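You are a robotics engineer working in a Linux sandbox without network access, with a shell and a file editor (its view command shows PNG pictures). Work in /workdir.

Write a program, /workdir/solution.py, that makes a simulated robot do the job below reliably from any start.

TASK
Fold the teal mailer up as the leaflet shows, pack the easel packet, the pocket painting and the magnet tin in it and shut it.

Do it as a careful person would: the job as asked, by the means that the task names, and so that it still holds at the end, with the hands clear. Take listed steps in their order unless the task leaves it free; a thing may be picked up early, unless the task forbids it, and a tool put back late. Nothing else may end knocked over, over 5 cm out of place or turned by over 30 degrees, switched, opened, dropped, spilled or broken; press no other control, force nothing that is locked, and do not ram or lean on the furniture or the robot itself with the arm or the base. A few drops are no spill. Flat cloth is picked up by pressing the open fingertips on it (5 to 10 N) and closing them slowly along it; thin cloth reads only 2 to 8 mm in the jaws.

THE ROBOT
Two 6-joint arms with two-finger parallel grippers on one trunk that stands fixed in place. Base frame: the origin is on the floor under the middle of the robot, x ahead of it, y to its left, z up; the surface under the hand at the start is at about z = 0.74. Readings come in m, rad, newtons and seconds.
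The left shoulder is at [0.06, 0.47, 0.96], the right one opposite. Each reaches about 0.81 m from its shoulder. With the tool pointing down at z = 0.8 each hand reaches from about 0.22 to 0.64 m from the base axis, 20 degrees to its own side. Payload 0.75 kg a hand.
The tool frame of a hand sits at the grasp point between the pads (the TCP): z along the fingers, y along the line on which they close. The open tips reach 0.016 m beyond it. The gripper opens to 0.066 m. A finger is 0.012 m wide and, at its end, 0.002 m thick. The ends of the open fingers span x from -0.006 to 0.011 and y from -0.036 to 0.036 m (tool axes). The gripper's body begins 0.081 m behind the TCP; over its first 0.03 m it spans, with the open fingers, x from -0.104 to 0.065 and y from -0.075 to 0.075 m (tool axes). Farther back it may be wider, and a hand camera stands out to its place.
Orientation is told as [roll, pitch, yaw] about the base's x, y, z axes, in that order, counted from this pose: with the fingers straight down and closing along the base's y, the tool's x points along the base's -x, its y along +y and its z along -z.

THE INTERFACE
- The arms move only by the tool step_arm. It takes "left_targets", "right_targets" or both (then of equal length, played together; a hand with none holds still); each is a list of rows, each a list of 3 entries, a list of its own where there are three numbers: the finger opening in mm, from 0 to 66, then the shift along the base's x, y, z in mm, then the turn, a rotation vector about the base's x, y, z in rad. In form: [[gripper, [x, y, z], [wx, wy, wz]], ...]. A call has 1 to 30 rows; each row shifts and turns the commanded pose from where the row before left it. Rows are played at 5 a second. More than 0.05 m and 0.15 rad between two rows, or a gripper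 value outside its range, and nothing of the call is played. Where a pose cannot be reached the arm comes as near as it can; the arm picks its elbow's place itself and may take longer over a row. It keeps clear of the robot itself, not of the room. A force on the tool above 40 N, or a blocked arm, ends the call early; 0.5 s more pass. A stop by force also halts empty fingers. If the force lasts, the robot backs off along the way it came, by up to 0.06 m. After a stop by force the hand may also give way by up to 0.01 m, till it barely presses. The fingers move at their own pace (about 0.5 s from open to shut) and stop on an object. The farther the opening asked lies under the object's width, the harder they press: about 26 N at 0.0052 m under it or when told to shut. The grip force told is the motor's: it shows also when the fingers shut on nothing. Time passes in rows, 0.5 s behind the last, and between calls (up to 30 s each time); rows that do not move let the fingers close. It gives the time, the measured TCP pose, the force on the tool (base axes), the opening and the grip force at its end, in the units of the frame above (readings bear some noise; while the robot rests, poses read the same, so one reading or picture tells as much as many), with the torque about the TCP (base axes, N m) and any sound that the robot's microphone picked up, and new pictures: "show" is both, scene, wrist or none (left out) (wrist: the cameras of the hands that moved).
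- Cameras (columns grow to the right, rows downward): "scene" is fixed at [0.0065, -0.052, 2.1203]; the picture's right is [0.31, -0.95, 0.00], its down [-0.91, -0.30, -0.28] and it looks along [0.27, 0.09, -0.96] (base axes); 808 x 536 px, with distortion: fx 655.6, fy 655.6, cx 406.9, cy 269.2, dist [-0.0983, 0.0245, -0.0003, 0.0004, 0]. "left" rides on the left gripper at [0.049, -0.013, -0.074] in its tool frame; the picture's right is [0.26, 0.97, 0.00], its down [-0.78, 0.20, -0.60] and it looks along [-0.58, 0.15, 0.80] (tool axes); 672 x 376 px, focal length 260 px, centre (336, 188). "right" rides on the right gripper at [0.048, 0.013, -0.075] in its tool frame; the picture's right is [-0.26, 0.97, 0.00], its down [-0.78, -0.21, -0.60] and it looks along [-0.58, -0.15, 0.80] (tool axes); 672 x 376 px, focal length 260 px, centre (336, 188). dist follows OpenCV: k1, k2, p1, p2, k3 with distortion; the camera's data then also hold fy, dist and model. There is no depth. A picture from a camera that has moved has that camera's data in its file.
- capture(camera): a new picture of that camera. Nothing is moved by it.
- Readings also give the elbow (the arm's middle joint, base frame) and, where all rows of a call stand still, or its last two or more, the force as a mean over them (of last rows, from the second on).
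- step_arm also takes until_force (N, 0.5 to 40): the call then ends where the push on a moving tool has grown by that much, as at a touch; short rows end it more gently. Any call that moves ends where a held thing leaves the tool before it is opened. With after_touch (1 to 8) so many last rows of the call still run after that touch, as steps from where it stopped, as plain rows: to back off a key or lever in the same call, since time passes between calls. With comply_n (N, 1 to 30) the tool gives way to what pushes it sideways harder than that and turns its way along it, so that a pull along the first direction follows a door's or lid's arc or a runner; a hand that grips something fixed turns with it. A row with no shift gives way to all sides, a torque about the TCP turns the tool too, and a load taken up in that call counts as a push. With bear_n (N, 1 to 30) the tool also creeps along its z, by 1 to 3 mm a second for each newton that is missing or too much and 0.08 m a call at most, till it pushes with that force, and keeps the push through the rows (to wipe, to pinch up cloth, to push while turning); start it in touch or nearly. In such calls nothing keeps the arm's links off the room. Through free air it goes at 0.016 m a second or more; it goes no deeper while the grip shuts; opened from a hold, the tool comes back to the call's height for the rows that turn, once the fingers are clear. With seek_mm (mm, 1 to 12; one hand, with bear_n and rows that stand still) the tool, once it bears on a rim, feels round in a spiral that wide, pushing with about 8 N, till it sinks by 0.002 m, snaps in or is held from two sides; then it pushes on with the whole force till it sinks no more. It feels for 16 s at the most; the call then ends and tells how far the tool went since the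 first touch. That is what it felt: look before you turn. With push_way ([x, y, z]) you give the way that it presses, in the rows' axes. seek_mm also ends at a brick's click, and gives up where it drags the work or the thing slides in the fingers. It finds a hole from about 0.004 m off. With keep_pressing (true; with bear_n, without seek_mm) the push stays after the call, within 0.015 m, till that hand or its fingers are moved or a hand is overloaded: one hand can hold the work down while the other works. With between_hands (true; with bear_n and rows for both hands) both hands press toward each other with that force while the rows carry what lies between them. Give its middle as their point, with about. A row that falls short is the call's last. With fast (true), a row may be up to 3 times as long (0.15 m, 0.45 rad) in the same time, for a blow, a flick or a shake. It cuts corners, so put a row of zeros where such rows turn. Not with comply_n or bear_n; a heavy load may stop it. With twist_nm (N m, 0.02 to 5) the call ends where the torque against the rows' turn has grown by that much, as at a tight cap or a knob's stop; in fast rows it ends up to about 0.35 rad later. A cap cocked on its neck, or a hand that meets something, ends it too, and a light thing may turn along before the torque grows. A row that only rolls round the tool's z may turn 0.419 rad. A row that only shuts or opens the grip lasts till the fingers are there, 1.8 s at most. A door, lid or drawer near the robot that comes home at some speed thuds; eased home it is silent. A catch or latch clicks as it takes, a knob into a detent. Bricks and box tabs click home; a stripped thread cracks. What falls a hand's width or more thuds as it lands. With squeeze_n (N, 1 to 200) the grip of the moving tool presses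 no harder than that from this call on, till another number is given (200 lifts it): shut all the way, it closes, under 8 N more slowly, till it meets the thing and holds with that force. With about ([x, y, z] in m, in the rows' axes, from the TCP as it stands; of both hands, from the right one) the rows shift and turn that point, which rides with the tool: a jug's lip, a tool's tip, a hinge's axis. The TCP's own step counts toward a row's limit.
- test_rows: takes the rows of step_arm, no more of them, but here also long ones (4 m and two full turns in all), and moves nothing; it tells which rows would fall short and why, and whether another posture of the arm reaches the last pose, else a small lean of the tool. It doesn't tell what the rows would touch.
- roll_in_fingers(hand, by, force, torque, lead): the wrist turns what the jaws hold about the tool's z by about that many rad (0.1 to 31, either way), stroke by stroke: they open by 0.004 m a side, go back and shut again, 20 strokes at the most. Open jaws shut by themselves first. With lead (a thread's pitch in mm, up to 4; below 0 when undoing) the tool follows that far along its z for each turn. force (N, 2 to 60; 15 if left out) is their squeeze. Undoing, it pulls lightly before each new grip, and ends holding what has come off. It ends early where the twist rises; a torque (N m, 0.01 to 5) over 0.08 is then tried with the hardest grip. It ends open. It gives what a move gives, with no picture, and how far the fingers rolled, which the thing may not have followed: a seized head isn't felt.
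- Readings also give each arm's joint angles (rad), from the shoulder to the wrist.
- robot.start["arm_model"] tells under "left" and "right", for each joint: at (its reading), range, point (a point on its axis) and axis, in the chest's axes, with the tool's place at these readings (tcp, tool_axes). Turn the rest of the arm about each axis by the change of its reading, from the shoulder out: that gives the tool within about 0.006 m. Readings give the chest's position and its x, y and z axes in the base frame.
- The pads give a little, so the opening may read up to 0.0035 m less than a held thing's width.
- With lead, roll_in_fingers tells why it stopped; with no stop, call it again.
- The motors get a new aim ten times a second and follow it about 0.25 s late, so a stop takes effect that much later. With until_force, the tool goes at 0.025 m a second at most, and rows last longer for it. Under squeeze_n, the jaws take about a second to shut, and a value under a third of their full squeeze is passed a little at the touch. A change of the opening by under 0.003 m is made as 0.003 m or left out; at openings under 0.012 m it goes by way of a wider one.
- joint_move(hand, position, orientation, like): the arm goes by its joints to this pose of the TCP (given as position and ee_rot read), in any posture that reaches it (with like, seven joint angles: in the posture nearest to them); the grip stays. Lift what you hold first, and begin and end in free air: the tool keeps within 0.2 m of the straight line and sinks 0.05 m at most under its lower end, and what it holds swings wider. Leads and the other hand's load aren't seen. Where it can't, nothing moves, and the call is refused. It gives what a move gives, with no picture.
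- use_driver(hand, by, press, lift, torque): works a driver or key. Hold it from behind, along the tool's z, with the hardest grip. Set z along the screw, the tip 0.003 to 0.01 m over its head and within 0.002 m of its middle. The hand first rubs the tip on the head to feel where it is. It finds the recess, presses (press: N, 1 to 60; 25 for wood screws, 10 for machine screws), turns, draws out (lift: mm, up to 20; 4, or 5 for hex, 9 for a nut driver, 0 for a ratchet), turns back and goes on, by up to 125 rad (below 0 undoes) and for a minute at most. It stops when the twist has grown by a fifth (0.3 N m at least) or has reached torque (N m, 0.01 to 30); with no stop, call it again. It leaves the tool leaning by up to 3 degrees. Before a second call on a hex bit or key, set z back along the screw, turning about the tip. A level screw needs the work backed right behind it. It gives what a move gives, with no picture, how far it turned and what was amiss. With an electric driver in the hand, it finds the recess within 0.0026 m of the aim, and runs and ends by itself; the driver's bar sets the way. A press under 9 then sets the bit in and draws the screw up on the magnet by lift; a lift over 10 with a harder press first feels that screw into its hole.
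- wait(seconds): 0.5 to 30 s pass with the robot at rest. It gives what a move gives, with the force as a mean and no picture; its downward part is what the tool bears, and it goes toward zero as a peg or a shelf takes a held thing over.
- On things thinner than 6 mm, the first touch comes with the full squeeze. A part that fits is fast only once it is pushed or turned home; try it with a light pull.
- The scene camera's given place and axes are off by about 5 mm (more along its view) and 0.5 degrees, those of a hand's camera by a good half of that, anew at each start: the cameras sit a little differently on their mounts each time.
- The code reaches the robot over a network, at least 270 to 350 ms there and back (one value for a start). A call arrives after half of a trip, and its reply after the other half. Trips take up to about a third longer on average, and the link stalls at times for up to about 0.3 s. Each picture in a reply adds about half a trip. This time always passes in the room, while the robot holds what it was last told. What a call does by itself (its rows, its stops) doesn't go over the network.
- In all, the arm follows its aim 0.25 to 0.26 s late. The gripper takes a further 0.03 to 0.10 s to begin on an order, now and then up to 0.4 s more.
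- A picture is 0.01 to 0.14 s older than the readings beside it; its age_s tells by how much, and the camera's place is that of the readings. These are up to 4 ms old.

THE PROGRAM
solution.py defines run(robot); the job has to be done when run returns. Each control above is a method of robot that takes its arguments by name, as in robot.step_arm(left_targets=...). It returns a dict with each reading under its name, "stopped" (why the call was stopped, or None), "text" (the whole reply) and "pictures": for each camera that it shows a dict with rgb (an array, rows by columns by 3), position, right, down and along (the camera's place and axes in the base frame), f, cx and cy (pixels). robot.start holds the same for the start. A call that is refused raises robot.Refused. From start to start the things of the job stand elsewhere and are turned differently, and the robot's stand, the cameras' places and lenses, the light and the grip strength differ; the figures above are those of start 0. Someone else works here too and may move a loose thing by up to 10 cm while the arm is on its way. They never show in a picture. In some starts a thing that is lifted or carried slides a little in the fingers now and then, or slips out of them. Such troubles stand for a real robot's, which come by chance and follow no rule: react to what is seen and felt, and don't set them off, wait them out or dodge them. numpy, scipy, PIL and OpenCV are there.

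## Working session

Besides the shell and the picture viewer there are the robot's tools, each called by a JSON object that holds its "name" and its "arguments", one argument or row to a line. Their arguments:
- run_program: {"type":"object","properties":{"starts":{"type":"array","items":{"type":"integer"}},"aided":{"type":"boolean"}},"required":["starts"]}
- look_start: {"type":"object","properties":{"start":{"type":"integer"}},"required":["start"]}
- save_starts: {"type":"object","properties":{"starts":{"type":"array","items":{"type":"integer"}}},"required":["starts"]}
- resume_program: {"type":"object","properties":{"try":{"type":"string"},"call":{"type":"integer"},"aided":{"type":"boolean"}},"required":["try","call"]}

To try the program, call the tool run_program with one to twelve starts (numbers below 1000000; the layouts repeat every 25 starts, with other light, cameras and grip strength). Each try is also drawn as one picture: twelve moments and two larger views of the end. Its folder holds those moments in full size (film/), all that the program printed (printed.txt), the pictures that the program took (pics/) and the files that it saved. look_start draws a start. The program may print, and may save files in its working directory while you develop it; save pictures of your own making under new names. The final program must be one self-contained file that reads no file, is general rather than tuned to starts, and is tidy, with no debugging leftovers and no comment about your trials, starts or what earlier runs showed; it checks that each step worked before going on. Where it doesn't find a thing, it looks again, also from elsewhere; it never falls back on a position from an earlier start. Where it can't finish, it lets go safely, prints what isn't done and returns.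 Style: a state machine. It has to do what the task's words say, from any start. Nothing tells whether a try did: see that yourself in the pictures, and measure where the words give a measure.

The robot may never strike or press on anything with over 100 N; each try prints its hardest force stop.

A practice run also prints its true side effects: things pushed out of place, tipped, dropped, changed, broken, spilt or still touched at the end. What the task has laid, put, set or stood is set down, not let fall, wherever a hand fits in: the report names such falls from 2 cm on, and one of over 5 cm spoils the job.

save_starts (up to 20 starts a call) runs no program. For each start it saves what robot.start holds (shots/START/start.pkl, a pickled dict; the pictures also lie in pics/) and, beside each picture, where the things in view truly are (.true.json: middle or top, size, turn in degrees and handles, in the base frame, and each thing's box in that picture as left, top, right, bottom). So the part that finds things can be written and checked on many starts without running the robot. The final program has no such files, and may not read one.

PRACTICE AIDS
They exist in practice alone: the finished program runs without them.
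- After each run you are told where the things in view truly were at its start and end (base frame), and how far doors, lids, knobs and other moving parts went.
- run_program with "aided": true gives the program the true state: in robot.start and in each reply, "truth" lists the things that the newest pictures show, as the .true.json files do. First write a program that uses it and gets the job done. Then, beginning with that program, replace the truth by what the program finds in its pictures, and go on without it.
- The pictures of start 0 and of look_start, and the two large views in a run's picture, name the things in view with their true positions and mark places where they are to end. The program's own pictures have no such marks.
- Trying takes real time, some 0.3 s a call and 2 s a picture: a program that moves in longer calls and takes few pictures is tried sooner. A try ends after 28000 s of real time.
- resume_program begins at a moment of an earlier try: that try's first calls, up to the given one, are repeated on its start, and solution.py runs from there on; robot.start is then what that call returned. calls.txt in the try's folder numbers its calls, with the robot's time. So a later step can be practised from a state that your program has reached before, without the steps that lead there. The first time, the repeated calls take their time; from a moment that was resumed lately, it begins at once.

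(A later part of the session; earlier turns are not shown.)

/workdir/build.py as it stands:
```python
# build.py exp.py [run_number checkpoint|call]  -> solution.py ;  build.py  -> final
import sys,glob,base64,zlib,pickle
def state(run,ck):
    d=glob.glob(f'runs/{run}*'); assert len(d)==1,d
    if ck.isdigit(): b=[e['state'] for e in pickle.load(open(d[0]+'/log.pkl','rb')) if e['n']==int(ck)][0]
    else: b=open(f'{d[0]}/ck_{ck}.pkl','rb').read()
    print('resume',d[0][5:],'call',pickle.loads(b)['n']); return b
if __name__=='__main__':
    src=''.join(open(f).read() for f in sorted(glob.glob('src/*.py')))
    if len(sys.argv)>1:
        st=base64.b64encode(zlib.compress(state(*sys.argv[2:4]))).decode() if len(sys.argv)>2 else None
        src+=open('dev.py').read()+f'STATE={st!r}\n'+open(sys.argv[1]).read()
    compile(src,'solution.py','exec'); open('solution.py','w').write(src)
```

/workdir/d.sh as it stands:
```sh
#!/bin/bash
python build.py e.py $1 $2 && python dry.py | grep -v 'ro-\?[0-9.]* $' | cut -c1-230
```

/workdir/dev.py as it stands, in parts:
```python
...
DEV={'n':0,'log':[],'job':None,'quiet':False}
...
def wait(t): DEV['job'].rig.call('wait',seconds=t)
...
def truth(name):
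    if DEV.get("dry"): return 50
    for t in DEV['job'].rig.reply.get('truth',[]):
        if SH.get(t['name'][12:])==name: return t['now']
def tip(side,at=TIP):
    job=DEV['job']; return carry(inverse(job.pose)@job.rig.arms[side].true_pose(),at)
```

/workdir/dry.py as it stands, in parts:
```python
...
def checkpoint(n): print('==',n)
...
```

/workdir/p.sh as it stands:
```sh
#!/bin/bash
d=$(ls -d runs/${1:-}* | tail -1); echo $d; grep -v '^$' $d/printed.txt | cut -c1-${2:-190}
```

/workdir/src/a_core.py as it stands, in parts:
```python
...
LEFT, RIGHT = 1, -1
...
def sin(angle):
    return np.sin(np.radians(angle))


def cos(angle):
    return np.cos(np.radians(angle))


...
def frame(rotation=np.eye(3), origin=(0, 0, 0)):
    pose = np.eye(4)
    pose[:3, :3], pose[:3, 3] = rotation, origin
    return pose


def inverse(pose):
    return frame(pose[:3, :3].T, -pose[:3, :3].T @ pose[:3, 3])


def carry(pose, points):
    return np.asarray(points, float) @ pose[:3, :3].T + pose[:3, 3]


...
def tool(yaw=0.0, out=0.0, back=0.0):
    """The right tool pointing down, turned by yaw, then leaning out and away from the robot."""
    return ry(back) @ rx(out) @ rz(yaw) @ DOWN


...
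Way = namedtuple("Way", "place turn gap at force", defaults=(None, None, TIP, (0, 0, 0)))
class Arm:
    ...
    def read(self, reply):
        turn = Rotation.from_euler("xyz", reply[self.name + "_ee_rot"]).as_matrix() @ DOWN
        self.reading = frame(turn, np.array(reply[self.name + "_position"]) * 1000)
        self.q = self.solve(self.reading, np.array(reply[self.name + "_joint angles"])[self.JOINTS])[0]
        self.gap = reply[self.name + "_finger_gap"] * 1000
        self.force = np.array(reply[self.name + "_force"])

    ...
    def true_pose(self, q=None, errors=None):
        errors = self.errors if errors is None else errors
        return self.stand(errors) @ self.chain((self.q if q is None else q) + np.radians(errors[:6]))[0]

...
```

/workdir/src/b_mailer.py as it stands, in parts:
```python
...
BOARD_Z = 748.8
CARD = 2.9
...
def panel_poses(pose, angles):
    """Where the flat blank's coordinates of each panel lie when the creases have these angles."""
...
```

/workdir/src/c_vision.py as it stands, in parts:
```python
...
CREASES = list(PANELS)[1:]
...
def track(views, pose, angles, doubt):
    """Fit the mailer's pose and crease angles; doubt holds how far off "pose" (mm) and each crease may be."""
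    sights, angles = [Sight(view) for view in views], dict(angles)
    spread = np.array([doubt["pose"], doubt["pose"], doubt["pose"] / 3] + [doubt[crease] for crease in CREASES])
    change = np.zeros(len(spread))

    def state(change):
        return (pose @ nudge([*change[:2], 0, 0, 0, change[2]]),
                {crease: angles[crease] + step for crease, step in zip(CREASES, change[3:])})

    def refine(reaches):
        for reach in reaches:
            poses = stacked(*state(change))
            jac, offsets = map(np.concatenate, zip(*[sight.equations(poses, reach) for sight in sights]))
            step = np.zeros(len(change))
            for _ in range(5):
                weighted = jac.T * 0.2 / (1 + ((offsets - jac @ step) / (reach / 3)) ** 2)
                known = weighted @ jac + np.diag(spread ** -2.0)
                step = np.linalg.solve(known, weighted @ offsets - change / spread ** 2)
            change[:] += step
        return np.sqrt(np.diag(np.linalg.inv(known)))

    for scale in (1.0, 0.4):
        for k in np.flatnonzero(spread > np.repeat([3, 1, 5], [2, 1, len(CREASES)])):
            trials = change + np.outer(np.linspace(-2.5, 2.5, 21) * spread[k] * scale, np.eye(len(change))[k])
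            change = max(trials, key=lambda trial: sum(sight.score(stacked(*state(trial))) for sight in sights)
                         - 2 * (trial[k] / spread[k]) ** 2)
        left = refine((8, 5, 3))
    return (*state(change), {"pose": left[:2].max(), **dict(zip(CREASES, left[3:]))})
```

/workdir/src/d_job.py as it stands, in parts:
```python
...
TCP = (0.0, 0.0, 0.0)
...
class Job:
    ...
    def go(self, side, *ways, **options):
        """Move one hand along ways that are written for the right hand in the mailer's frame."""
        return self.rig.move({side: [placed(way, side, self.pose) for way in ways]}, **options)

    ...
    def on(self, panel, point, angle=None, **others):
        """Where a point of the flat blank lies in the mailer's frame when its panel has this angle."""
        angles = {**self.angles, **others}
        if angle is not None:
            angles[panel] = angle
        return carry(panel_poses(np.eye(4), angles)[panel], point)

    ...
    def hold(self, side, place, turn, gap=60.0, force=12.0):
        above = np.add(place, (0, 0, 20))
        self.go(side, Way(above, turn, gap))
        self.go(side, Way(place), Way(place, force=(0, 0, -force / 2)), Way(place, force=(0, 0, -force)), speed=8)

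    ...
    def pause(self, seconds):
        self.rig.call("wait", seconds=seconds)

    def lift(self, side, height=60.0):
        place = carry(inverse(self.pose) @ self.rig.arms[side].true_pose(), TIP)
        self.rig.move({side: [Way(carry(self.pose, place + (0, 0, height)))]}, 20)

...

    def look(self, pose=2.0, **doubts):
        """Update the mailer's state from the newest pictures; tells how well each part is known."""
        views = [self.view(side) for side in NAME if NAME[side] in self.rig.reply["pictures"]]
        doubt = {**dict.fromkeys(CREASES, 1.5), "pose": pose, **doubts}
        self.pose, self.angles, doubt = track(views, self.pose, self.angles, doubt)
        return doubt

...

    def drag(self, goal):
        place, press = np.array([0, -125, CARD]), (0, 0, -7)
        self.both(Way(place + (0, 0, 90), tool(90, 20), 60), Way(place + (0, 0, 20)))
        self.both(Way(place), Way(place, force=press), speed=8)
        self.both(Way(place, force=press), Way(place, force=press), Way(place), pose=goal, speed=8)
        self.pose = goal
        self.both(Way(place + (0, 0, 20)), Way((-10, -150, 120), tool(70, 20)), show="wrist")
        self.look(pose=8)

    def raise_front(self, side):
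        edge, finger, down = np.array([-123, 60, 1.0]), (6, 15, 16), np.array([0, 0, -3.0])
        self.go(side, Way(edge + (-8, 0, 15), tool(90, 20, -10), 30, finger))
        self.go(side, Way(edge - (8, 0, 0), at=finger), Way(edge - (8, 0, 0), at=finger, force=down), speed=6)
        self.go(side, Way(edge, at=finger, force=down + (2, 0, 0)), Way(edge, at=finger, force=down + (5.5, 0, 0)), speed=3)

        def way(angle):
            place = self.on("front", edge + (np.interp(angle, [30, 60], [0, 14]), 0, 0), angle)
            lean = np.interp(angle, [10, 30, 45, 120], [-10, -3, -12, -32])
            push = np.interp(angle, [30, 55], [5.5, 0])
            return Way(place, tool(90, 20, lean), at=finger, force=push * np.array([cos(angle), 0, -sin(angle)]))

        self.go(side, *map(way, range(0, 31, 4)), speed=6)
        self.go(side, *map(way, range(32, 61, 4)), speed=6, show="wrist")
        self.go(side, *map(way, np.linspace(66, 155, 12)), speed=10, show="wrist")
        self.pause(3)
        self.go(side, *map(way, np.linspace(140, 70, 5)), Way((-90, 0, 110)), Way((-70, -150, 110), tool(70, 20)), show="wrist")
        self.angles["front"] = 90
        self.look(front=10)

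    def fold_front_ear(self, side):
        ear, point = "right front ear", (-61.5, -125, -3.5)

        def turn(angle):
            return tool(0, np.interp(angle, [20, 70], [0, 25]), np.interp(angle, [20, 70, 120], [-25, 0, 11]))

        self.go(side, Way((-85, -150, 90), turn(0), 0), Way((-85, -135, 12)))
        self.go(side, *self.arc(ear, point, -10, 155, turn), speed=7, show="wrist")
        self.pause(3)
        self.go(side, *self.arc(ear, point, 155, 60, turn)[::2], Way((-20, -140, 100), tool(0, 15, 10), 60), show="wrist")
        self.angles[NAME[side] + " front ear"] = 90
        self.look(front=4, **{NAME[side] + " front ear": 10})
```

```bash
cd /workdir && python - <<'EOF'
import json,glob,pickle
LY={}
for s in range(25):
    T={}
    for f in glob.glob(f'shots/{s}/pics/*.true.json'):
        for t in json.load(open(f))['things']: T[t['name']]=t
    LY[s]=T
    g=lambda n: f"({T[n]['centre'][0]*1000:.0f},{T[n]['centre'][1]*1000:.0f},{T[n]['yaw']%180:.0f})" if n in T else '-'
    print(s,*[g(n) for n in ('teal mailer','easel packet','pocket painting','magnet tin')])
pickle.dump(LY,open('LY.pkl','wb'))
EOF
```

```text
0 (282,100,90) (411,-252,24) (386,446,45) (514,294,133)
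1 (382,135,89) (504,-222,175) (497,423,34) (398,412,126)
2 (331,46,90) (449,-260,28) (519,377,19) (369,356,152)
3 (328,42,91) (493,-237,29) (434,395,67) (430,292,68)
4 (272,58,90) (423,-292,98) (421,414,123) (473,247,162)
5 (327,72,90) (444,-104,6) (562,339,31) (419,419,179)
6 (281,-47,91) (310,-363,64) (347,314,19) (438,247,168)
7 (335,-22,91) (506,-343,120) (376,300,80) (545,206,7)
8 (273,5,90) (348,-351,7) (345,352,154) (501,315,59)
9 (279,106,91) (432,-111,96) (429,320,92) (280,385,124)
10 (287,-2,91) (396,-345,133) (358,333,109) (464,336,16)
11 (284,-74,90) (367,-404,14) (401,131,16) (366,283,116)
12 (336,-90,91) (495,-293,173) (376,207,61) (503,89,91)
13 (327,-79,91) (475,-365,144) (417,222,133) (544,204,26)
14 (282,-12,90) (404,-325,177) (411,347,96) (494,286,107)
15 (278,-61,90) (389,-432,23) (387,179,14) (350,297,128)
16 (329,125,90) (388,-221,141) (500,474,6) (516,315,42)
17 (380,126,92) (431,-226,44) (559,343,85) (576,463,108)
18 (333,124,89) (365,-226,85) (424,435,103) (527,445,87)
19 (327,-49,90) (466,-268,64) (393,288,135) (482,270,176)
20 (278,-93,89) (430,-305,94) (436,213,171) (500,120,61)
21 (287,128,90) (396,-192,4) (319,440,84) (504,391,116)
22 (333,-18,90) (390,-380,93) (419,272,39) (556,252,21)
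23 (331,-26,91) (471,-211,177) (498,194,41) (348,276,57)
24 (328,115,91) (486,-139,136) (539,453,31) (389,446,73)
```

```bash
cd /workdir && python - <<'EOF'
s=open('src/d_job.py').read()
a=s.index("    def drag("); b=s.index("    def raise_front")
s=s[:a]+s[b:]
s=s.replace("(6, 15, 16), np.array([0, 0, -3.0])","(3, 15, 16), np.array([0, 0, -3.0])").replace("tool(90, 20, -10), 30","tool(90, 0, -12), 30")
s=s.replace("[-10, -3, -12, -32]","[-12, -3, -12, -32]").replace("tool(90, 20, lean)","tool(90, np.interp(angle, [45, 120], [0, 25]), lean)")
s=s.replace("self.look(front=10)","self.look(front=36)").replace('" front ear": 10}','" front ear": 36}')
open('src/d_job.py','w').write(s)
s=open('src/c_vision.py').read()
s=s.replace("""    for scale in (1.0, 0.4):
        for k in np.flatnonzero(spread > np.repeat([3, 1, 5], [2, 1, len(CREASES)])):
            trials = change + np.outer(np.linspace(-2.5, 2.5, 21) * spread[k] * scale, np.eye(len(change))[k])
""","""    strides = np.repeat([1.5, 0.5, 2.5], [2, 1, len(CREASES)])
    for scale in (2.5, 1.0):
        for k in np.flatnonzero(spread > 2 * strides):
            count = int(scale * spread[k] / strides[k])
            trials = change + np.outer(np.arange(-count, count + 1) * strides[k], np.eye(len(change))[k])
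""")
open('src/c_vision.py','w').write(s)
EOF
cat > e.py <<'EOF'
def experiment(job):
    a=job.rig.arms[RIGHT]; P=inverse(job.pose)@a.true_pose(a.aimed)
    job.pose=frame(origin=(395,-25,BOARD_Z)); job.angles['back']=39
    job.go(RIGHT,Way(P[:3,3],P[:3,:3],at=TCP),speed=8)
    job.go(RIGHT,Way(None,gap=50)); job.go(RIGHT,Way(P[:3,3]-60*P[:3,2],at=TCP),Way((60, -130, 110), tool(0, 20, -10)),show='wrist'); job.look(pose=5,back=8,lid=4)
    job.go(RIGHT,Way((-70,-100,110),tool(70,10)))
    job.hold(LEFT,(0,-148,CARD),tool(90,35),60,12)
    checkpoint('drag')
    job.raise_front(RIGHT)
    checkpoint('front')
    if job.angles['front']<60: return
    job.fold_front_ear(RIGHT)
    checkpoint('rfe')
EOF
./d.sh 024 62
```

```text
resume 024_start22 call 62
63 8 r[ 52. -85.  38.] el1.21 wr1.02-1.12 ro0.8 {'fing/right back ear': 1}
== drag
69 6 r[-116.   60.   19.] el1.15 wr0.89-1.07 ro-0.2 {'rail/plate': 9}
70 4 r[-116.   60.    4.] el1.15 wr1.04-1.06 ro-0.2 {'rail/plate': 5}
71 4 r[-108.   60.    4.] el1.13 wr1.04-1.04 ro-0.2 {'rail/plate': 8, 'hands': 34}
72 8 r[-100.   60.   34.] el1.01 wr1.04-1.20 ro-0.4 {'hands': 25, 'rail/plate': 13}
73 8 r[-67.  60.  53.] el1.00 wr0.99-1.21 ro-0.3 {'hands': 23}
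74 12 r[ 8. 60. 33.] el1.22 wr0.30-0.93 ro0.0 {'hands': 24, 'WRIST%': 30}
75 15 r[ -70. -150.  110.] el1.25 wr0.32-0.88 ro-0.8 {'hands': 34, 'WRIST%': 32}
== front
77 23 r[-33. -51.   9.] el1.61 wr0.38-0.80 ro0.3 {'fing/right front ear': 0}
78 10 r[ -20. -140.  100.] el1.61 wr0.53-1.04 ro0.5 {'fing/right front ear': 0}
== rfe
```

```bash
cd /workdir && sed -i 's/\[45, 120\], \[0, 25\]/[45, 120], [0, 20]/' src/d_job.py && sed -i 's/395,-25/405,-25/' e.py && ./d.sh 024 62 | grep -v fing
```

```text
resume 024_start22 call 62
== drag
70 4 r[-116.   60.    4.] el1.12 wr1.05-1.06 ro-0.2 {'rail/plate': 14}
71 4 r[-108.   60.    4.] el1.10 wr1.05-1.05 ro-0.2 {'hands': 34}
72 8 r[-100.   60.   34.] el0.97 wr1.05-1.22 ro-0.4 {'hands': 25}
73 8 r[-67.  60.  53.] el0.97 wr1.03-1.23 ro-0.3 {'hands': 23}
74 12 r[ 8. 60. 33.] el1.16 wr0.44-0.97 ro-0.1 {'hands': 18}
75 16 r[ -70. -150.  110.] el1.18 wr0.46-0.94 ro-0.8 {'hands': 27}
== front
== rfe
```

{"name": "resume_program", "arguments": {
  "try": "024_start22",
  "call": 62,
  "aided": true
}}

```text
start 22: the program ran to its end; ended at 196 s after 14 calls; force stops 0; side effects: order box left side is still touched; picture: runs/025_start22/film.png
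truly, at the start (base frame, m): teal mailer middle [0.333, -0.018, 0.75], turned -90.0 degrees; easel packet middle [0.39, -0.38, 0.757], turned 93.0 degrees; teal mailer inside top [0.337, -0.018, 0.752], turned -90.0 degrees; pocket painting middle [0.419, 0.272, 0.757], turned -141.0 degrees; magnet tin middle [0.556, 0.252, 0.757], turned -159.0 degrees; teal mailer right wall top middle [0.334, -0.179, 0.75], turned to -0.0 degrees (shut 90.0, open 0.0); teal mailer right outer wall middle [0.334, -0.141, 0.75], turned to 0.0 degrees (shut 90.0, open 0.0); teal mailer right inner wall middle [0.335, -0.216, 0.75], turned to -0.0 degrees (shut 90.0, open 0.0); teal mailer right back ear middle [0.421, -0.126, 0.75], turned to 0.0 degrees (shut 90.0, open 0.0); teal mailer right front ear middle [0.247, -0.128, 0.75], turned to -0.0 degrees (shut 90.0, open 0.0); teal mailer right lid wing middle [0.509, -0.119, 0.75], turned to 0.0 degrees (shut 90.0, open 0.0); teal mailer back wall middle [0.422, -0.017, 0.75], turned to -0.0 degrees (shut 90.0, open 0.0); packing board middle [0.413, -0.017, 0.744], turned -90.0 degrees; teal mailer left inner wall middle [0.331, 0.18, 0.75], turned to -0.0 degrees (shut 90.0, open 0.0); teal mailer left wall top middle [0.332, 0.143, 0.75], turned to -0.0 degrees (shut 90.0, open 0.0); teal mailer left outer wall middle [0.332, 0.105, 0.75], turned to 0.0 degrees (shut 90.0, open 0.0)
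truly, at the end (base frame, m): teal mailer middle [0.417, -0.019, 0.751], turned -86.0 degrees; easel packet middle [0.391, -0.38, 0.757], turned 93.0 degrees; teal mailer inside top [0.421, -0.019, 0.752], turned -86.0 degrees; pocket painting middle [0.419, 0.271, 0.757], turned -141.0 degrees; magnet tin middle [0.556, 0.252, 0.757], turned -159.0 degrees; teal mailer left wall top middle [0.405, 0.141, 0.751], turned to 1.5 degrees (shut 90.0, open 0.0); teal mailer left outer wall middle [0.408, 0.103, 0.75], turned to -0.0 degrees (shut 90.0, open 0.0); teal mailer left inner wall middle [0.402, 0.178, 0.751], turned to 0.0 degrees (shut 90.0, open 0.0); teal mailer left back ear middle [0.475, 0.07, 0.79], turned to 90.8 degrees (shut 90.0, open 0.0); teal mailer left front ear middle [0.322, 0.083, 0.752], turned to 0.5 degrees (shut 90.0, open 0.0); teal mailer right front ear middle [0.338, -0.134, 0.752], turned to 0.1 degrees (shut 90.0, open 0.0); packing board middle [0.413, -0.018, 0.744], turned -89.0 degrees; teal mailer right wall top middle [0.428, -0.18, 0.751], turned to -0.0 degrees (shut 90.0, open 0.0); teal mailer right outer wall middle [0.426, -0.142, 0.751], turned to 0.0 degrees (shut 90.0, open 0.0); teal mailer right inner wall middle [0.431, -0.217, 0.751], turned to -0.0 degrees (shut 90.0, open 0.0); teal mailer left lid wing middle [0.557, 0.094, 0.826], turned to 0.0 degrees (shut 90.0, open 0.0)
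truly, parts that move: teal mailer right wall top turns from 90 (shut) to 0 (open) degrees: -0 at the start, -0 to -0 on the way, -0 at the end; teal mailer right outer wall turns from 90 (shut) to 0 (open) degrees: 0 at the start, 0 to 0.1 on the way, 0 at the end; teal mailer right inner wall turns from 90 (shut) to 0 (open) degrees: -0 at the start, -0 to -0 on the way, -0 at the end; teal mailer right back ear turns from 90 (shut) to 0 (open) degrees: 0 at the start, 0 to 91.5 on the way, 89.3 at the end; teal mailer right front ear turns from 90 (shut) to 0 (open) degrees: -0 at the start, -0 to 0.1 on the way, 0.1 at the end; teal mailer right lid wing turns from 90 (shut) to 0 (open) degrees: 0 at the start, 0 to 0 on the way, 0 at the end; teal mailer back wall turns from 90 (shut) to 0 (open) degrees: -0 at the start, -0 to 85.5 on the way, 38.7 at the end; teal mailer left inner wall turns from 90 (shut) to 0 (open) degrees: -0 at the start, -0 to -0 on the way, 0 at the end
-2,-4,10) g30.2 | M(403,-20)y0  
71 t179 r(-106,61,5) e(3,1,1) F(-7,-2,5) g31.2 | M(403,-20)y0  
72 t182 r(-98,57,26) e(3,-3,-8) F(-9,-7,-2) g31.2 | M(412,-20)y3 TILT2 LT=4 LO=-2 F=16  
73 t184 r(-67,58,50) e(1,-2,-3) F(5,8,-1) g30.5 | M(417,-19)y4 LT=2 LO=-0 F=2  
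74 t188 r(8,61,33) e(0,1,0) F(-3,-5,2) g30.5 | M(417,-19)y4  
75 t192 | M(417,-19)y4  
76 t196 r(-71,-150,110) e(-1,0,0) F(4,3,-2) g30.5 | M(417,-19)y4  
   see [407. -25.] y-0.0 F=38~3 B=38 LBE=90 RBE=90
== checkpoint front call 76
```

```bash
cd /workdir && ./p.sh
```

```text
runs/025_start22
63 t163 r(51,-83,37) e(-1,2,-1) F(-5,-5,1) g1.8 | M(402,-19)y0 RBe=89 B=40  
64 t165 r(52,-84,38) e(1,1,0) F(-6,-4,0) g50.5 | M(403,-19)y0  
65 t167 r(60,-130,109) e(0,0,-1) F(5,4,-1) g50.5 | M(403,-19)y0  
   see [404.6 -23.7] y0.0 B=39 Lid=1~2 LBE=90 RBE=90
66 t170 r(-70,-100,108) e(0,0,-2) F(4,4,-2) g50.5 | M(403,-19)y0  
67 t172 l(2,149,21) e(2,1,-2) F(-3,2,2) g60.0 | M(403,-19)y0 LBe=91  
68 t174 l(3,147,6) e(3,-1,3) F(-6,5,20) g60.0 | M(403,-20)y0  
== checkpoint drag call 68
69 t176 r(-118,61,19) e(-2,1,0) F(-2,-6,2) g30.5 | M(403,-20)y0  
70 t178 r(-117,61,6) e(-1,1,2) F(-2,-4,10) g30.2 | M(403,-20)y0  
71 t179 r(-106,61,5) e(3,1,1) F(-7,-2,5) g31.2 | M(403,-20)y0  
72 t182 r(-98,57,26) e(3,-3,-8) F(-9,-7,-2) g31.2 | M(412,-20)y3 TILT2 LT=4 LO=-2 F=16  
73 t184 r(-67,58,50) e(1,-2,-3) F(5,8,-1) g30.5 | M(417,-19)y4 LT=2 LO=-0 F=2  
74 t188 r(8,61,33) e(0,1,0) F(-3,-5,2) g30.5 | M(417,-19)y4  
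75 t192 | M(417,-19)y4  
76 t196 r(-71,-150,110) e(-1,0,0) F(4,3,-2) g30.5 | M(417,-19)y4  
   see [407. -25.] y-0.0 F=38~3 B=38 LBE=90 RBE=90
== checkpoint front call 76
```

```bash
cd /workdir && python - <<'EOF'
s=open('src/d_job.py').read()
s=s.replace("np.array([-123, 60, 1.0]), (3, 15, 16)","np.array([-123, -35, 1.0]), (3, -15, 16)").replace("tool(90, 0, -12), 30","tool(-90, 0, -12), 30")
s=s.replace("[10, 30, 45, 120], [-12, -3, -12, -32]","[10, 30, 45, 120], [-12, -3, -15, -6]").replace("tool(90, np.interp(angle, [45, 120], [0, 20]), lean)","tool(-90, np.interp(angle, [45, 100], [0, 25]), lean)")
s=s.replace("Way((-90, 0, 110)), Way((-70, -150, 110), tool(70, 20))","Way((-90, -70, 110)), Way((-50, -160, 110), tool(60, 15, 10))")
s=s.replace("def look(self, pose=2.0,","def look(self, pose=5.0,").replace("pose=5, ","")
open('src/d_job.py','w').write(s)
EOF
cat > e.py <<'EOF'
def experiment(job):
    job.go(RIGHT,Way((-90,-120,110),tool(-70,5)))
    job.go(LEFT,Way((30,-60,110),tool(0,10),60))
    job.hold(LEFT,(40,-42,CARD),tool(0),60,12)
    checkpoint('drag')
    job.raise_front(RIGHT)
    checkpoint('front')
    if job.angles['front']<60: return
    job.lift(LEFT,80); job.go(LEFT,Way((10,-90,80),tool(90,30),50))
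    job.hold(LEFT,(10,-50,CARD),tool(90,30),50,12)
    job.fold_front_ear(RIGHT)
    checkpoint('rfe')
EOF
./d.sh 025 65
```

```text
resume 025_start22 call 65
68 3 l[40. 42. 23.] el0.52 wr1.31-1.48 ro0.9 {'fing/left back ear': 0, 'ELBOW%': 52}
Traceback (most recent call last):
  File "<string>", line 864, in run
  File "<string>", line 878, in experiment
  File "<string>", line 691, in hold
  File "<string>", line 654, in go
  File "/workdir/dry.py", line 22, in dry_move
    job=DEV['job']; C={s:self.arms[s].course(ways[s],speed) for s in ways}; n=max(map(len,C.values())); near={}; Q={s:[] for s in C}
                         ~~~~~~~~~~~~~~~~~~~^^^^^^^^^^^^^^^
  File "<string>", line 200, in course
  File "<string>", line 183, in joints_for
Trouble: a pose is out of the left arm's reach
```

```bash
cd /workdir && sed -i 's/Way((30,-60,110),tool(0,10),60)/Way((25,-40,100),tool(0,0,-10),40)/; s/(40,-42,CARD),tool(0),60,12/(36,-40,CARD),tool(0,0,-10),40,12/' e.py && ./d.sh 025 65
```

```text
resume 025_start22 call 65
69 5 l[36. 40.  3.] el0.86 wr1.16-1.19 ro1.0 {'fing/left back ear': 1}
== drag
70 5 r[-116.  -35.   19.] el1.67 wr0.79-0.89 ro2.9 {'hands': 32}
71 4 r[-116.  -35.    4.] el1.67 wr0.76-0.78 ro2.9 {'hands': 26, 'rail/plate': 14}
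72 4 r[-108.  -35.    4.] el1.66 wr0.76-0.76 ro2.9 {'hands': 21}
73 8 r[-100.  -35.   34.] el1.56 wr0.76-0.93 ro2.7 {'hands': 21}
74 8 r[-67. -35.  52.] el1.56 wr0.72-0.93 ro2.7 {'hands': 24}
75 12 r[ 11. -35.  27.] el1.60 wr0.48-0.67 ro2.0 {'hands': 3}
76 32 r[ -50. -160.  110.] el1.63 wr0.50-1.02 ro-0.6 {'hands': 3}
== front
79 3 l[10. 50. 23.] el1.45 wr0.68-0.73 ro-1.2 {'fing/left back ear': 0}
80 5 l[10. 50.  3.] el1.44 wr0.65-0.67 ro-1.3 {'fing/left back ear': 0, 'rail/left front ear': 3, 'rail/left back ear': 9}
82 23 r[-33. -51.   9.] el1.57 wr0.39-0.82 ro0.3 {'fing/right front ear': 0}
83 10 r[ -20. -140.  100.] el1.57 wr0.55-1.06 ro0.5 {'fing/right front ear': 0}
== rfe
```

```bash
cd /workdir && sed -i 's/(36,-40,CARD)/(33,-36,CARD)/; s/(10,-50,CARD),tool(90,30),50/(5,-50,CARD),tool(90,24),40/; s/tool(90,30),50))/tool(90,24),40))/' e.py && sed -i 's/np.array(\[-123, -35, 1.0\])/np.array([-123, -45, 1.0])/; s/edge + (np.interp(angle, \[30, 60\], \[0, 14\]), 0, 0)/edge + np.interp(angle, [30, 60], [0, 1]) * np.array([14, -22, 0])/' src/d_job.py && ./d.sh 025 65
```

```text
resume 025_start22 call 65
== drag
70 4 r[-116.  -45.   19.] el1.72 wr0.77-0.87 ro2.9 {'hands': 35}
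71 4 r[-116.  -45.    4.] el1.72 wr0.74-0.76 ro2.9 {'hands': 29, 'rail/plate': 14}
72 4 r[-108.  -45.    4.] el1.70 wr0.74-0.74 ro2.9 {'hands': 26}
73 8 r[-100.  -45.   34.] el1.60 wr0.74-0.90 ro2.7 {'hands': 26}
74 8 r[-67. -67.  52.] el1.61 wr0.66-0.91 ro2.7 {'hands': 28}
75 12 r[ 11. -67.  27.] el1.71 wr0.45-0.61 ro1.8 {'hands': 17, 'fing/right back ear': 0}
76 31 r[ -50. -160.  110.] el1.74 wr0.47-1.02 ro-0.6 {'hands': 29}
== front
79 3 l[ 5. 50. 23.] el1.38 wr0.75-0.80 ro-1.1 {'fing/left back ear': 2}
80 5 l[ 5. 50.  3.] el1.38 wr0.72-0.74 ro-1.1 {'fing/left back ear': 0, 'rail/left front ear': 6}
82 23 r[-33. -51.   9.] el1.57 wr0.39-0.82 ro0.3 {'fing/right front ear': 0, 'hands': 18}
83 10 r[ -20. -140.  100.] el1.57 wr0.55-1.06 ro0.5 {'hands': 18, 'fing/right front ear': 0}
== rfe
```

{"name": "resume_program", "arguments": {
  "try": "025_start22",
  "call": 65,
  "aided": true
}}

```text
start 22: the program ran to its end; ended at 202 s after 13 calls; force stops 0; side effects: order box is still touched; picture: runs/026_start22/film.png
truly, at the start (base frame, m): teal mailer middle [0.333, -0.018, 0.75], turned -90.0 degrees; easel packet middle [0.39, -0.38, 0.757], turned 93.0 degrees; teal mailer inside top [0.337, -0.018, 0.752], turned -90.0 degrees; pocket painting middle [0.419, 0.272, 0.757], turned -141.0 degrees; magnet tin middle [0.556, 0.252, 0.757], turned -159.0 degrees; teal mailer right wall top middle [0.334, -0.179, 0.75], turned to -0.0 degrees (shut 90.0, open 0.0); teal mailer right outer wall middle [0.334, -0.141, 0.75], turned to 0.0 degrees (shut 90.0, open 0.0); teal mailer right inner wall middle [0.335, -0.216, 0.75], turned to -0.0 degrees (shut 90.0, open 0.0); teal mailer right back ear middle [0.421, -0.126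, 0.75], turned to 0.0 degrees (shut 90.0, open 0.0); teal mailer right front ear middle [0.247, -0.128, 0.75], turned to -0.0 degrees (shut 90.0, open 0.0); teal mailer right lid wing middle [0.509, -0.119, 0.75], turned to 0.0 degrees (shut 90.0, open 0.0); teal mailer back wall middle [0.422, -0.017, 0.75], turned to -0.0 degrees (shut 90.0, open 0.0); packing board middle [0.413, -0.017, 0.744], turned -90.0 degrees; teal mailer left inner wall middle [0.331, 0.18, 0.75], turned to -0.0 degrees (shut 90.0, open 0.0); teal mailer left wall top middle [0.332, 0.143, 0.75], turned to -0.0 degrees (shut 90.0, open 0.0); teal mailer left outer wall middle [0.332, 0.105, 0.75], turned to 0.0 degrees (shut 90.0, open 0.0)
truly, at the end (base frame, m): teal mailer middle [0.41, -0.023, 0.75], turned -85.0 degrees; easel packet middle [0.39, -0.38, 0.757], turned 93.0 degrees; teal mailer inside top [0.414, -0.022, 0.752], turned -85.0 degrees; pocket painting middle [0.419, 0.272, 0.757], turned -141.0 degrees; magnet tin middle [0.556, 0.252, 0.757], turned -159.0 degrees; packing board middle [0.413, -0.017, 0.744], turned -89.0 degrees; teal mailer back wall middle [0.491, -0.015, 0.772], turned to 37.6 degrees (shut 90.0, open 0.0); teal mailer left back ear middle [0.468, 0.068, 0.79], turned to 90.8 degrees (shut 90.0, open 0.0); teal mailer left outer wall middle [0.399, 0.1, 0.751], turned to 0.2 degrees (shut 90.0, open 0.0); teal mailer right back ear middle [0.483, -0.101, 0.79], turned to 89.3 degrees (shut 90.0, open 0.0); teal mailer front wall middle [0.322, -0.031, 0.751], turned to 0.1 degrees (shut 90.0, open 0.0); teal mailer left wall top middle [0.395, 0.138, 0.751], turned to -0.0 degrees (shut 90.0, open 0.0); teal mailer right front ear middle [0.334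, -0.139, 0.751], turned to 0.1 degrees (shut 90.0, open 0.0); teal mailer lid middle [0.56, -0.009, 0.825], turned to -0.2 degrees (shut 90.0, open 0.0); teal mailer right wall top middle [0.425, -0.183, 0.751], turned to -0.0 degrees (shut 90.0, open 0.0); teal mailer left front ear middle [0.313, 0.078, 0.751], turned to 0.5 degrees (shut 90.0, open 0.0)
truly, parts that move: teal mailer right wall top turns from 90 (shut) to 0 (open) degrees: -0 at the start, -0 to -0 on the way, -0 at the end; teal mailer right outer wall turns from 90 (shut) to 0 (open) degrees: 0 at the start, 0 to 0.1 on the way, 0.1 at the end; teal mailer right inner wall turns from 90 (shut) to 0 (open) degrees: -0 at the start, -0 to -0 on the way, -0 at the end; teal mailer right back ear turns from 90 (shut) to 0 (open) degrees: 0 at the start, 0 to 89.5 on the way, 89.3 at the end; teal mailer right front ear turns from 90 (shut) to 0 (open) degrees: -0 at the start, -0 to 0.1 on the way, 0.1 at the end; teal mailer right lid wing turns from 90 (shut) to 0 (open) degrees: 0 at the start, 0 to 0 on the way, 0 at the end; teal mailer back wall turns from 90 (shut) to 0 (open) degrees: -0 at the start, -0 to 39.9 on the way, 37.6 at the end; teal mailer left inner wall turns from 90 (shut) to 0 (open) degrees: -0 at the start, -0 to -0 on the way, -0 at the end
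1,2,1) F(-7,-4,7) g31.2 | M(403,-19)y0  
73 t184 r(-97,-51,28) e(3,-6,-6) F(-8,-7,0) g31.2 | M(407,-22)y3 TILT4 F=13  
74 t186 r(-69,-68,52) e(-2,-1,-1) F(2,4,-2) g30.5 | M(410,-23)y5 B=38 F=0  
75 t190 r(11,-67,26) e(0,0,-1) F(-3,-2,1) g30.5 | M(410,-23)y5  
76 t194 | M(410,-23)y5  
77 t200 r(-51,-155,109) e(1,1,-1) F(-4,-2,0) g30.5 | M(410,-23)y5  
78 t202 r(-49,-159,109) e(1,1,-1) F(-4,-1,0) g30.5 | M(410,-23)y5  
   see [412.2 -26. ] y4.9 F=-2 B=39 LBE=90 RBE=90
== checkpoint front call 78
```

```bash
cd /workdir && ./p.sh
```

```text
runs/026_start22
66 t170 r(-89,-121,109) e(1,-1,-1) F(3,2,-2) g50.5 | M(403,-19)y0 RBe=89 LBe=91 B=40  
67 t173 l(26,41,100) e(1,1,0) F(-5,8,0) g39.9 | M(403,-19)y0  
68 t175 l(35,37,23) e(2,1,0) F(-5,7,2) g39.9 | M(403,-19)y0  
69 t176 l(35,37,4) e(2,1,1) F(3,-4,16) g39.6 | M(403,-19)y0  
== checkpoint drag call 69
70 t178 r(-116,-44,17) e(0,1,-2) F(-2,-3,2) g30.5 | M(403,-19)y0  
71 t180 r(-115,-45,5) e(1,0,1) F(0,0,14) g30.2 | M(403,-19)y0  
72 t181 r(-107,-43,5) e(1,2,1) F(-7,-4,7) g31.2 | M(403,-19)y0  
73 t184 r(-97,-51,28) e(3,-6,-6) F(-8,-7,0) g31.2 | M(407,-22)y3 TILT4 F=13  
74 t186 r(-69,-68,52) e(-2,-1,-1) F(2,4,-2) g30.5 | M(410,-23)y5 B=38 F=0  
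75 t190 r(11,-67,26) e(0,0,-1) F(-3,-2,1) g30.5 | M(410,-23)y5  
76 t194 | M(410,-23)y5  
77 t200 r(-51,-155,109) e(1,1,-1) F(-4,-2,0) g30.5 | M(410,-23)y5  
78 t202 r(-49,-159,109) e(1,1,-1) F(-4,-1,0) g30.5 | M(410,-23)y5  
   see [412.2 -26. ] y4.9 F=-2 B=39 LBE=90 RBE=90
== checkpoint front call 78
```

```bash
cd /workdir && python - <<'EOF'
s=open('src/d_job.py').read()
a=s.index("    def raise_front"); b=s.index("    def fold_front_ear")
s=s[:a]+'''    def behind_front(self, angle, push=0.0):
        """The way on which a fingertip drives the front wall: against its edge at first, later behind it."""
        place = self.on("front", (np.interp(angle, [30, 60], [-123, -109]), -42, 1), angle)
        turn = tool(-90, np.interp(angle, [40, 90], [0, 25]), np.interp(angle, [10, 30, 45, 120], [-12, -3, -15, -8]))
        return Way(place, turn, 30, (3, -15, 16), push * np.array([cos(angle), 0, -sin(angle)]))

    def raise_front(self, side):
        way, down = self.behind_front(0), np.array([0, 0, -3.0])
        before = way._replace(place=way.place - (8, 0, 0))
        self.hold(-side, (3, -18, CARD), tool(-90, 25), 60, 14)
        self.go(side, before._replace(place=before.place + (0, 0, 15)))
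        self.go(side, before, before._replace(force=down), speed=6)
        self.go(side, way._replace(force=down + (2, 0, 0)), way._replace(force=down + (5.5, 0, 0)), speed=3)
        self.go(side, *[self.behind_front(angle, 5.5) for angle in range(0, 31, 4)], speed=6)
        self.go(side, *[self.behind_front(angle, np.interp(angle, [30, 55], [5.5, 0])) for angle in range(32, 61, 4)], speed=6)
        self.go(side, *map(self.behind_front, range(68, 101, 8)), speed=10)
        self.pause(1)
        self.go(side, *map(self.behind_front, (80, 60)), Way((-105, -45, 45)), Way((-95, -70, 110), tool(-30, 10, 5)), show="wrist")
        self.angles["front"] = 50
        self.look(front=25)

    def crease_front(self, side, angle=155):
        self.hold(-side, (38, -25, CARD), tool(-90, 20), 24, 16)
        self.go(side, self.behind_front(45)._replace(place=(-130, -42, 60)), self.behind_front(45)._replace(place=(-120, -42, 32)))
        self.go(side, *map(self.behind_front, np.linspace(60, angle, 12)), speed=10, show="wrist")
        self.pause(3)
        self.go(side, *map(self.behind_front, np.linspace(140, 65, 5)), Way((-85, -60, 100)), Way((-50, -150, 100), tool(10, 15, 10)), show="wrist")
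        self.angles["front"] = 90
        self.look(front=15)

'''+s[b:]
open('src/d_job.py','w').write(s)
EOF
cat > e.py <<'EOF'
def experiment(job):
    job.go(RIGHT,Way((-110,-80,110),tool(-70,5)))
    job.go(LEFT,Way((0,-30,100),tool(-90,20),60))
    job.raise_front(RIGHT)
    job.lift(LEFT,20)
    checkpoint('front0')
    if job.angles['front']<35: return
    job.crease_front(RIGHT)
    checkpoint('front')
    job.lift(LEFT,20)
    job.hold(LEFT,(3,-30,CARD),tool(-90,20),40,14)
    job.fold_front_ear(RIGHT)
    checkpoint('rfe')
EOF
./d.sh 025 65
```

```text
resume 025_start22 call 65
69 5 l[ 3. 18.  3.] el1.29 wr0.73-0.75 ro2.1 {'rail/left back ear': 1}
71 4 r[-116.  -42.    4.] el1.70 wr0.74-0.77 ro2.9 {'hands': 34, 'rail/plate': 14}
72 4 r[-108.  -42.    4.] el1.69 wr0.74-0.75 ro2.9 {'hands': 27}
73 8 r[-100.  -42.   34.] el1.59 wr0.75-0.91 ro2.7 {'hands': 24}
74 8 r[-67. -42.  52.] el1.59 wr0.62-0.91 ro2.7 {'hands': 25}
77 2 l[ 3. 18. 23.] el1.29 wr0.75-0.77 ro2.1 {'rail/left back ear': 7}
== front0
79 5 l[38. 25.  3.] el1.07 wr0.91-0.93 ro2.2 {'rail/left back ear': 2}
81 16 r[ 11. -42.  27.] el1.65 wr0.42-0.71 ro1.9 {'hands': 28}
== front
85 5 l[ 3. 30.  3.] el1.26 wr0.80-0.83 ro2.2 {'rail/left back ear': 4, 'rail/front': 7, 'rail/left front ear': 7}
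87 23 r[-33. -51.   9.] el1.57 wr0.39-0.82 ro0.3 {'fing/right front ear': 0, 'hands': 23}
88 10 r[ -20. -140.  100.] el1.57 wr0.55-1.06 ro0.5 {'hands': 23, 'fing/right front ear': 0}
== rfe
```

```bash
cd /workdir && sed -i 's/(3, -18, CARD), tool(-90, 25)/(3, -30, CARD), tool(-90, 15)/; s/(38, -25, CARD), tool(-90, 20)/(38, -30, CARD), tool(-90, 15)/' src/d_job.py && sed -i 's/(3,-30,CARD),tool(-90,20)/(3,-40,CARD),tool(-90,15)/' e.py && ./d.sh 025 65; ls runs | tail -1
```

```text
resume 025_start22 call 65
69 5 l[ 3. 30.  3.] el1.17 wr0.91-0.93 ro2.3 {'rail/left back ear': 7}
70 4 r[-116.  -42.   19.] el1.70 wr0.78-0.90 ro2.9 {'hands': 34}
71 4 r[-116.  -42.    4.] el1.70 wr0.74-0.77 ro2.9 {'hands': 33, 'rail/plate': 14}
72 4 r[-108.  -42.    4.] el1.69 wr0.74-0.75 ro2.9 {'hands': 25}
73 8 r[-100.  -42.   34.] el1.59 wr0.75-0.91 ro2.7 {'hands': 16}
74 8 r[-67. -42.  52.] el1.59 wr0.62-0.91 ro2.7 {'hands': 17}
== front0
79 5 l[38. 30.  3.] el0.99 wr1.01-1.03 ro2.3 {'rail/left back ear': 7}
81 16 r[ 11. -42.  27.] el1.65 wr0.42-0.71 ro1.9 {'hands': 23}
82 23 r[ -50. -150.  100.] el1.68 wr0.44-1.00 ro0.3 {'hands': 33}
== front
85 5 l[ 3. 40.  3.] el1.22 wr0.89-0.91 ro2.3 {'fing/left back ear': 0, 'rail/left back ear': 9}
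87 23 r[-33. -51.   9.] el1.57 wr0.39-0.82 ro0.3 {'fing/right front ear': 0, 'hands': 25}
88 10 r[ -20. -140.  100.] el1.57 wr0.55-1.06 ro0.5 {'hands': 25, 'fing/right front ear': 0}
== rfe
026_start22
```

{"name": "resume_program", "arguments": {
  "try": "025_start22",
  "call": 65,
  "aided": true
}}

```text
start 22: the program ran to its end; ended at 199 s after 13 calls; force stops 0; side effects: none; picture: runs/027_start22/film.png
truly, at the start (base frame, m): teal mailer middle [0.333, -0.018, 0.75], turned -90.0 degrees; easel packet middle [0.39, -0.38, 0.757], turned 93.0 degrees; teal mailer inside top [0.337, -0.018, 0.752], turned -90.0 degrees; pocket painting middle [0.419, 0.272, 0.757], turned -141.0 degrees; magnet tin middle [0.556, 0.252, 0.757], turned -159.0 degrees; teal mailer right wall top middle [0.334, -0.179, 0.75], turned to -0.0 degrees (shut 90.0, open 0.0); teal mailer right outer wall middle [0.334, -0.141, 0.75], turned to 0.0 degrees (shut 90.0, open 0.0); teal mailer right inner wall middle [0.335, -0.216, 0.75], turned to -0.0 degrees (shut 90.0, open 0.0); teal mailer right back ear middle [0.421, -0.126, 0.75], turned to 0.0 degrees (shut 90.0, open 0.0); teal mailer right front ear middle [0.247, -0.128, 0.75], turned to -0.0 degrees (shut 90.0, open 0.0); teal mailer right lid wing middle [0.509, -0.119, 0.75], turned to 0.0 degrees (shut 90.0, open 0.0); teal mailer back wall middle [0.422, -0.017, 0.75], turned to -0.0 degrees (shut 90.0, open 0.0); packing board middle [0.413, -0.017, 0.744], turned -90.0 degrees; teal mailer left inner wall middle [0.331, 0.18, 0.75], turned to -0.0 degrees (shut 90.0, open 0.0); teal mailer left wall top middle [0.332, 0.143, 0.75], turned to -0.0 degrees (shut 90.0, open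 0.0); teal mailer left outer wall middle [0.332, 0.105, 0.75], turned to 0.0 degrees (shut 90.0, open 0.0)
truly, at the end (base frame, m): teal mailer middle [0.402, -0.018, 0.75], turned -89.0 degrees; easel packet middle [0.39, -0.38, 0.757], turned 93.0 degrees; teal mailer inside top [0.406, -0.018, 0.752], turned -89.0 degrees; pocket painting middle [0.419, 0.272, 0.757], turned -141.0 degrees; magnet tin middle [0.556, 0.252, 0.757], turned -159.0 degrees; packing board middle [0.413, -0.018, 0.744], turned -89.0 degrees; teal mailer left back ear middle [0.465, 0.068, 0.79], turned to 90.8 degrees (shut 90.0, open 0.0); teal mailer back wall middle [0.483, -0.017, 0.773], turned to 39.4 degrees (shut 90.0, open 0.0); teal mailer left outer wall middle [0.401, 0.105, 0.751], turned to 0.2 degrees (shut 90.0, open 0.0); teal mailer front wall middle [0.314, -0.019, 0.751], turned to 0.0 degrees (shut 90.0, open 0.0); teal mailer left front ear middle [0.314, 0.09, 0.751], turned to 0.5 degrees (shut 90.0, open 0.0); teal mailer right front ear middle [0.317, -0.128, 0.751], turned to 0.1 degrees (shut 90.0, open 0.0); teal mailer left wall top middle [0.4, 0.143, 0.751], turned to -0.0 degrees (shut 90.0, open 0.0); teal mailer right back ear middle [0.468, -0.102, 0.79], turned to 89.3 degrees (shut 90.0, open 0.0); teal mailer lid middle [0.55, -0.016, 0.828], turned to -0.1 degrees (shut 90.0, open 0.0); teal mailer right outer wall middle [0.404, -0.141, 0.751], turned to 0.0 degrees (shut 90.0, open 0.0)
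truly, parts that move: teal mailer right wall top turns from 90 (shut) to 0 (open) degrees: -0 at the start, -0 to -0 on the way, -0 at the end; teal mailer right outer wall turns from 90 (shut) to 0 (open) degrees: 0 at the start, 0 to 0.1 on the way, 0 at the end; teal mailer right inner wall turns from 90 (shut) to 0 (open) degrees: -0 at the start, -0 to -0 on the way, -0 at the end; teal mailer right back ear turns from 90 (shut) to 0 (open) degrees: 0 at the start, 0 to 89.5 on the way, 89.3 at the end; teal mailer right front ear turns from 90 (shut) to 0 (open) degrees: -0 at the start, -0 to 0.1 on the way, 0.1 at the end; teal mailer right lid wing turns from 90 (shut) to 0 (open) degrees: 0 at the start, 0 to 0 on the way, 0 at the end; teal mailer back wall turns from 90 (shut) to 0 (open) degrees: -0 at the start, -0 to 39.9 on the way, 39.4 at the end; teal mailer left inner wall turns from 90 (shut) to 0 (open) degrees: -0 at the start, -0 to -0 on the way, -0 at the end
184 r(-107,-40,5) e(1,2,1) F(-8,-1,5) g31.2 | M(403,-19)y0  
73 t187 r(-85,-49,33) e(15,-7,-1) F(-3,-5,2) g30.5 | M(403,-20)y1  
74 t189 r(-69,-43,51) e(-2,-1,-2) F(2,5,-2) g30.5 | M(403,-20)y1  
75 t191 r(-30,-43,57) e(0,-1,-1) F(-3,-2,1) g30.5 | M(403,-20)y1  
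76 t193 | M(403,-20)y1  
77 t197 r(-96,-69,108) e(-1,1,-2) F(-3,-4,0) g30.5 | M(403,-20)y1  
   see [405.2 -23.3] y0.6 F=1~4 B=39 LBE=90 RBE=90
78 t199 l(5,29,22) e(1,0,-2) F(0,-1,-3) g60.0 | M(402,-18)y1  
== checkpoint front0 call 78
```

```bash
cd /workdir && ./p.sh
```

```text
runs/027_start22
66 t170 r(-108,-78,112) e(2,2,2) F(0,-1,-3) g50.5 | M(403,-19)y0 RBe=89 LBe=91 B=40  
67 t176 l(2,31,99) e(2,1,-1) F(-4,6,1) g60.0 | M(403,-19)y0  
68 t178 l(5,31,22) e(2,1,-1) F(-5,6,2) g60.0 | M(403,-19)y0  
69 t180 l(4,31,4) e(1,1,1) F(1,-1,19) g60.0 | M(403,-19)y0  
70 t181 r(-115,-41,17) e(1,1,-2) F(-2,-4,1) g30.5 | M(403,-19)y0  
71 t183 r(-115,-42,5) e(1,0,1) F(0,0,14) g30.2 | M(403,-19)y0  
72 t184 r(-107,-40,5) e(1,2,1) F(-8,-1,5) g31.2 | M(403,-19)y0  
73 t187 r(-85,-49,33) e(15,-7,-1) F(-3,-5,2) g30.5 | M(403,-20)y1  
74 t189 r(-69,-43,51) e(-2,-1,-2) F(2,5,-2) g30.5 | M(403,-20)y1  
75 t191 r(-30,-43,57) e(0,-1,-1) F(-3,-2,1) g30.5 | M(403,-20)y1  
76 t193 | M(403,-20)y1  
77 t197 r(-96,-69,108) e(-1,1,-2) F(-3,-4,0) g30.5 | M(403,-20)y1  
   see [405.2 -23.3] y0.6 F=1~4 B=39 LBE=90 RBE=90
78 t199 l(5,29,22) e(1,0,-2) F(0,-1,-3) g60.0 | M(402,-18)y1  
== checkpoint front0 call 78
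```

```bash
cd /workdir && cat > e.py <<'EOF'
def experiment(job):
    DEV['quiet']=True; side=RIGHT
    def attempt(push,leans,gap,step):
        def W(a,p=0):
            return Way(job.on('front',(-123,-42,1),a),tool(-90,0,np.interp(a,[0,10,30],leans)),gap,(3,-gap/2,16),p*np.array([cos(a),0,-sin(a)]))
        way,down=W(0),np.array([0,0,-3.0]); before=way._replace(place=way.place-(8,0,0))
        job.go(side,before._replace(place=before.place+(0,0,15)))
        job.go(side,before,before._replace(force=down),speed=6)
        job.go(side,way._replace(force=down+(2,0,0)),way._replace(force=down+(push,0,0)),speed=3)
        s=f'{push} {leans} {gap}: z0={tip(side,way.at)[2]:.1f}'
        for a in range(0,33,step):
            job.go(side,W(a,push),speed=6,show='wrist' if a in(0,16) else 'none')
            F=truth('F'); p=tip(side,way.at)
            loc=carry(inverse(panel_poses(np.eye(4),{**job.angles,'front':F or 0})['front']),p)
            s+=f' | {a}:{F} {loc[0]+123:.1f},{loc[1]+42:.0f},{loc[2]:.1f}'
            if F is not None and F<a-12: break
        print(s)
        job.go(side,Way((-140,-42,40),at=way.at),Way((-140,-42,60),at=way.at)); print('  rest',truth('F'))
        job.go(side,Way((-105,-42,50),tool(-90,0,-3)),Way((-105,-42,3),force=(0,0,-5))); wait(2); job.go(side,Way((-105,-42,40)),Way((-135,-42,30),at=way.at))
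    attempt(5.5,[-12,-12,-3],30,4)
    attempt(9,[-12,-12,-3],30,4)
    attempt(7,[-9,-3,12],30,4)
EOF
./d.sh 027 70 | grep -o "hands': [0-9]*" | sort | head -2
```

```text
hands': 11
hands': 11
```

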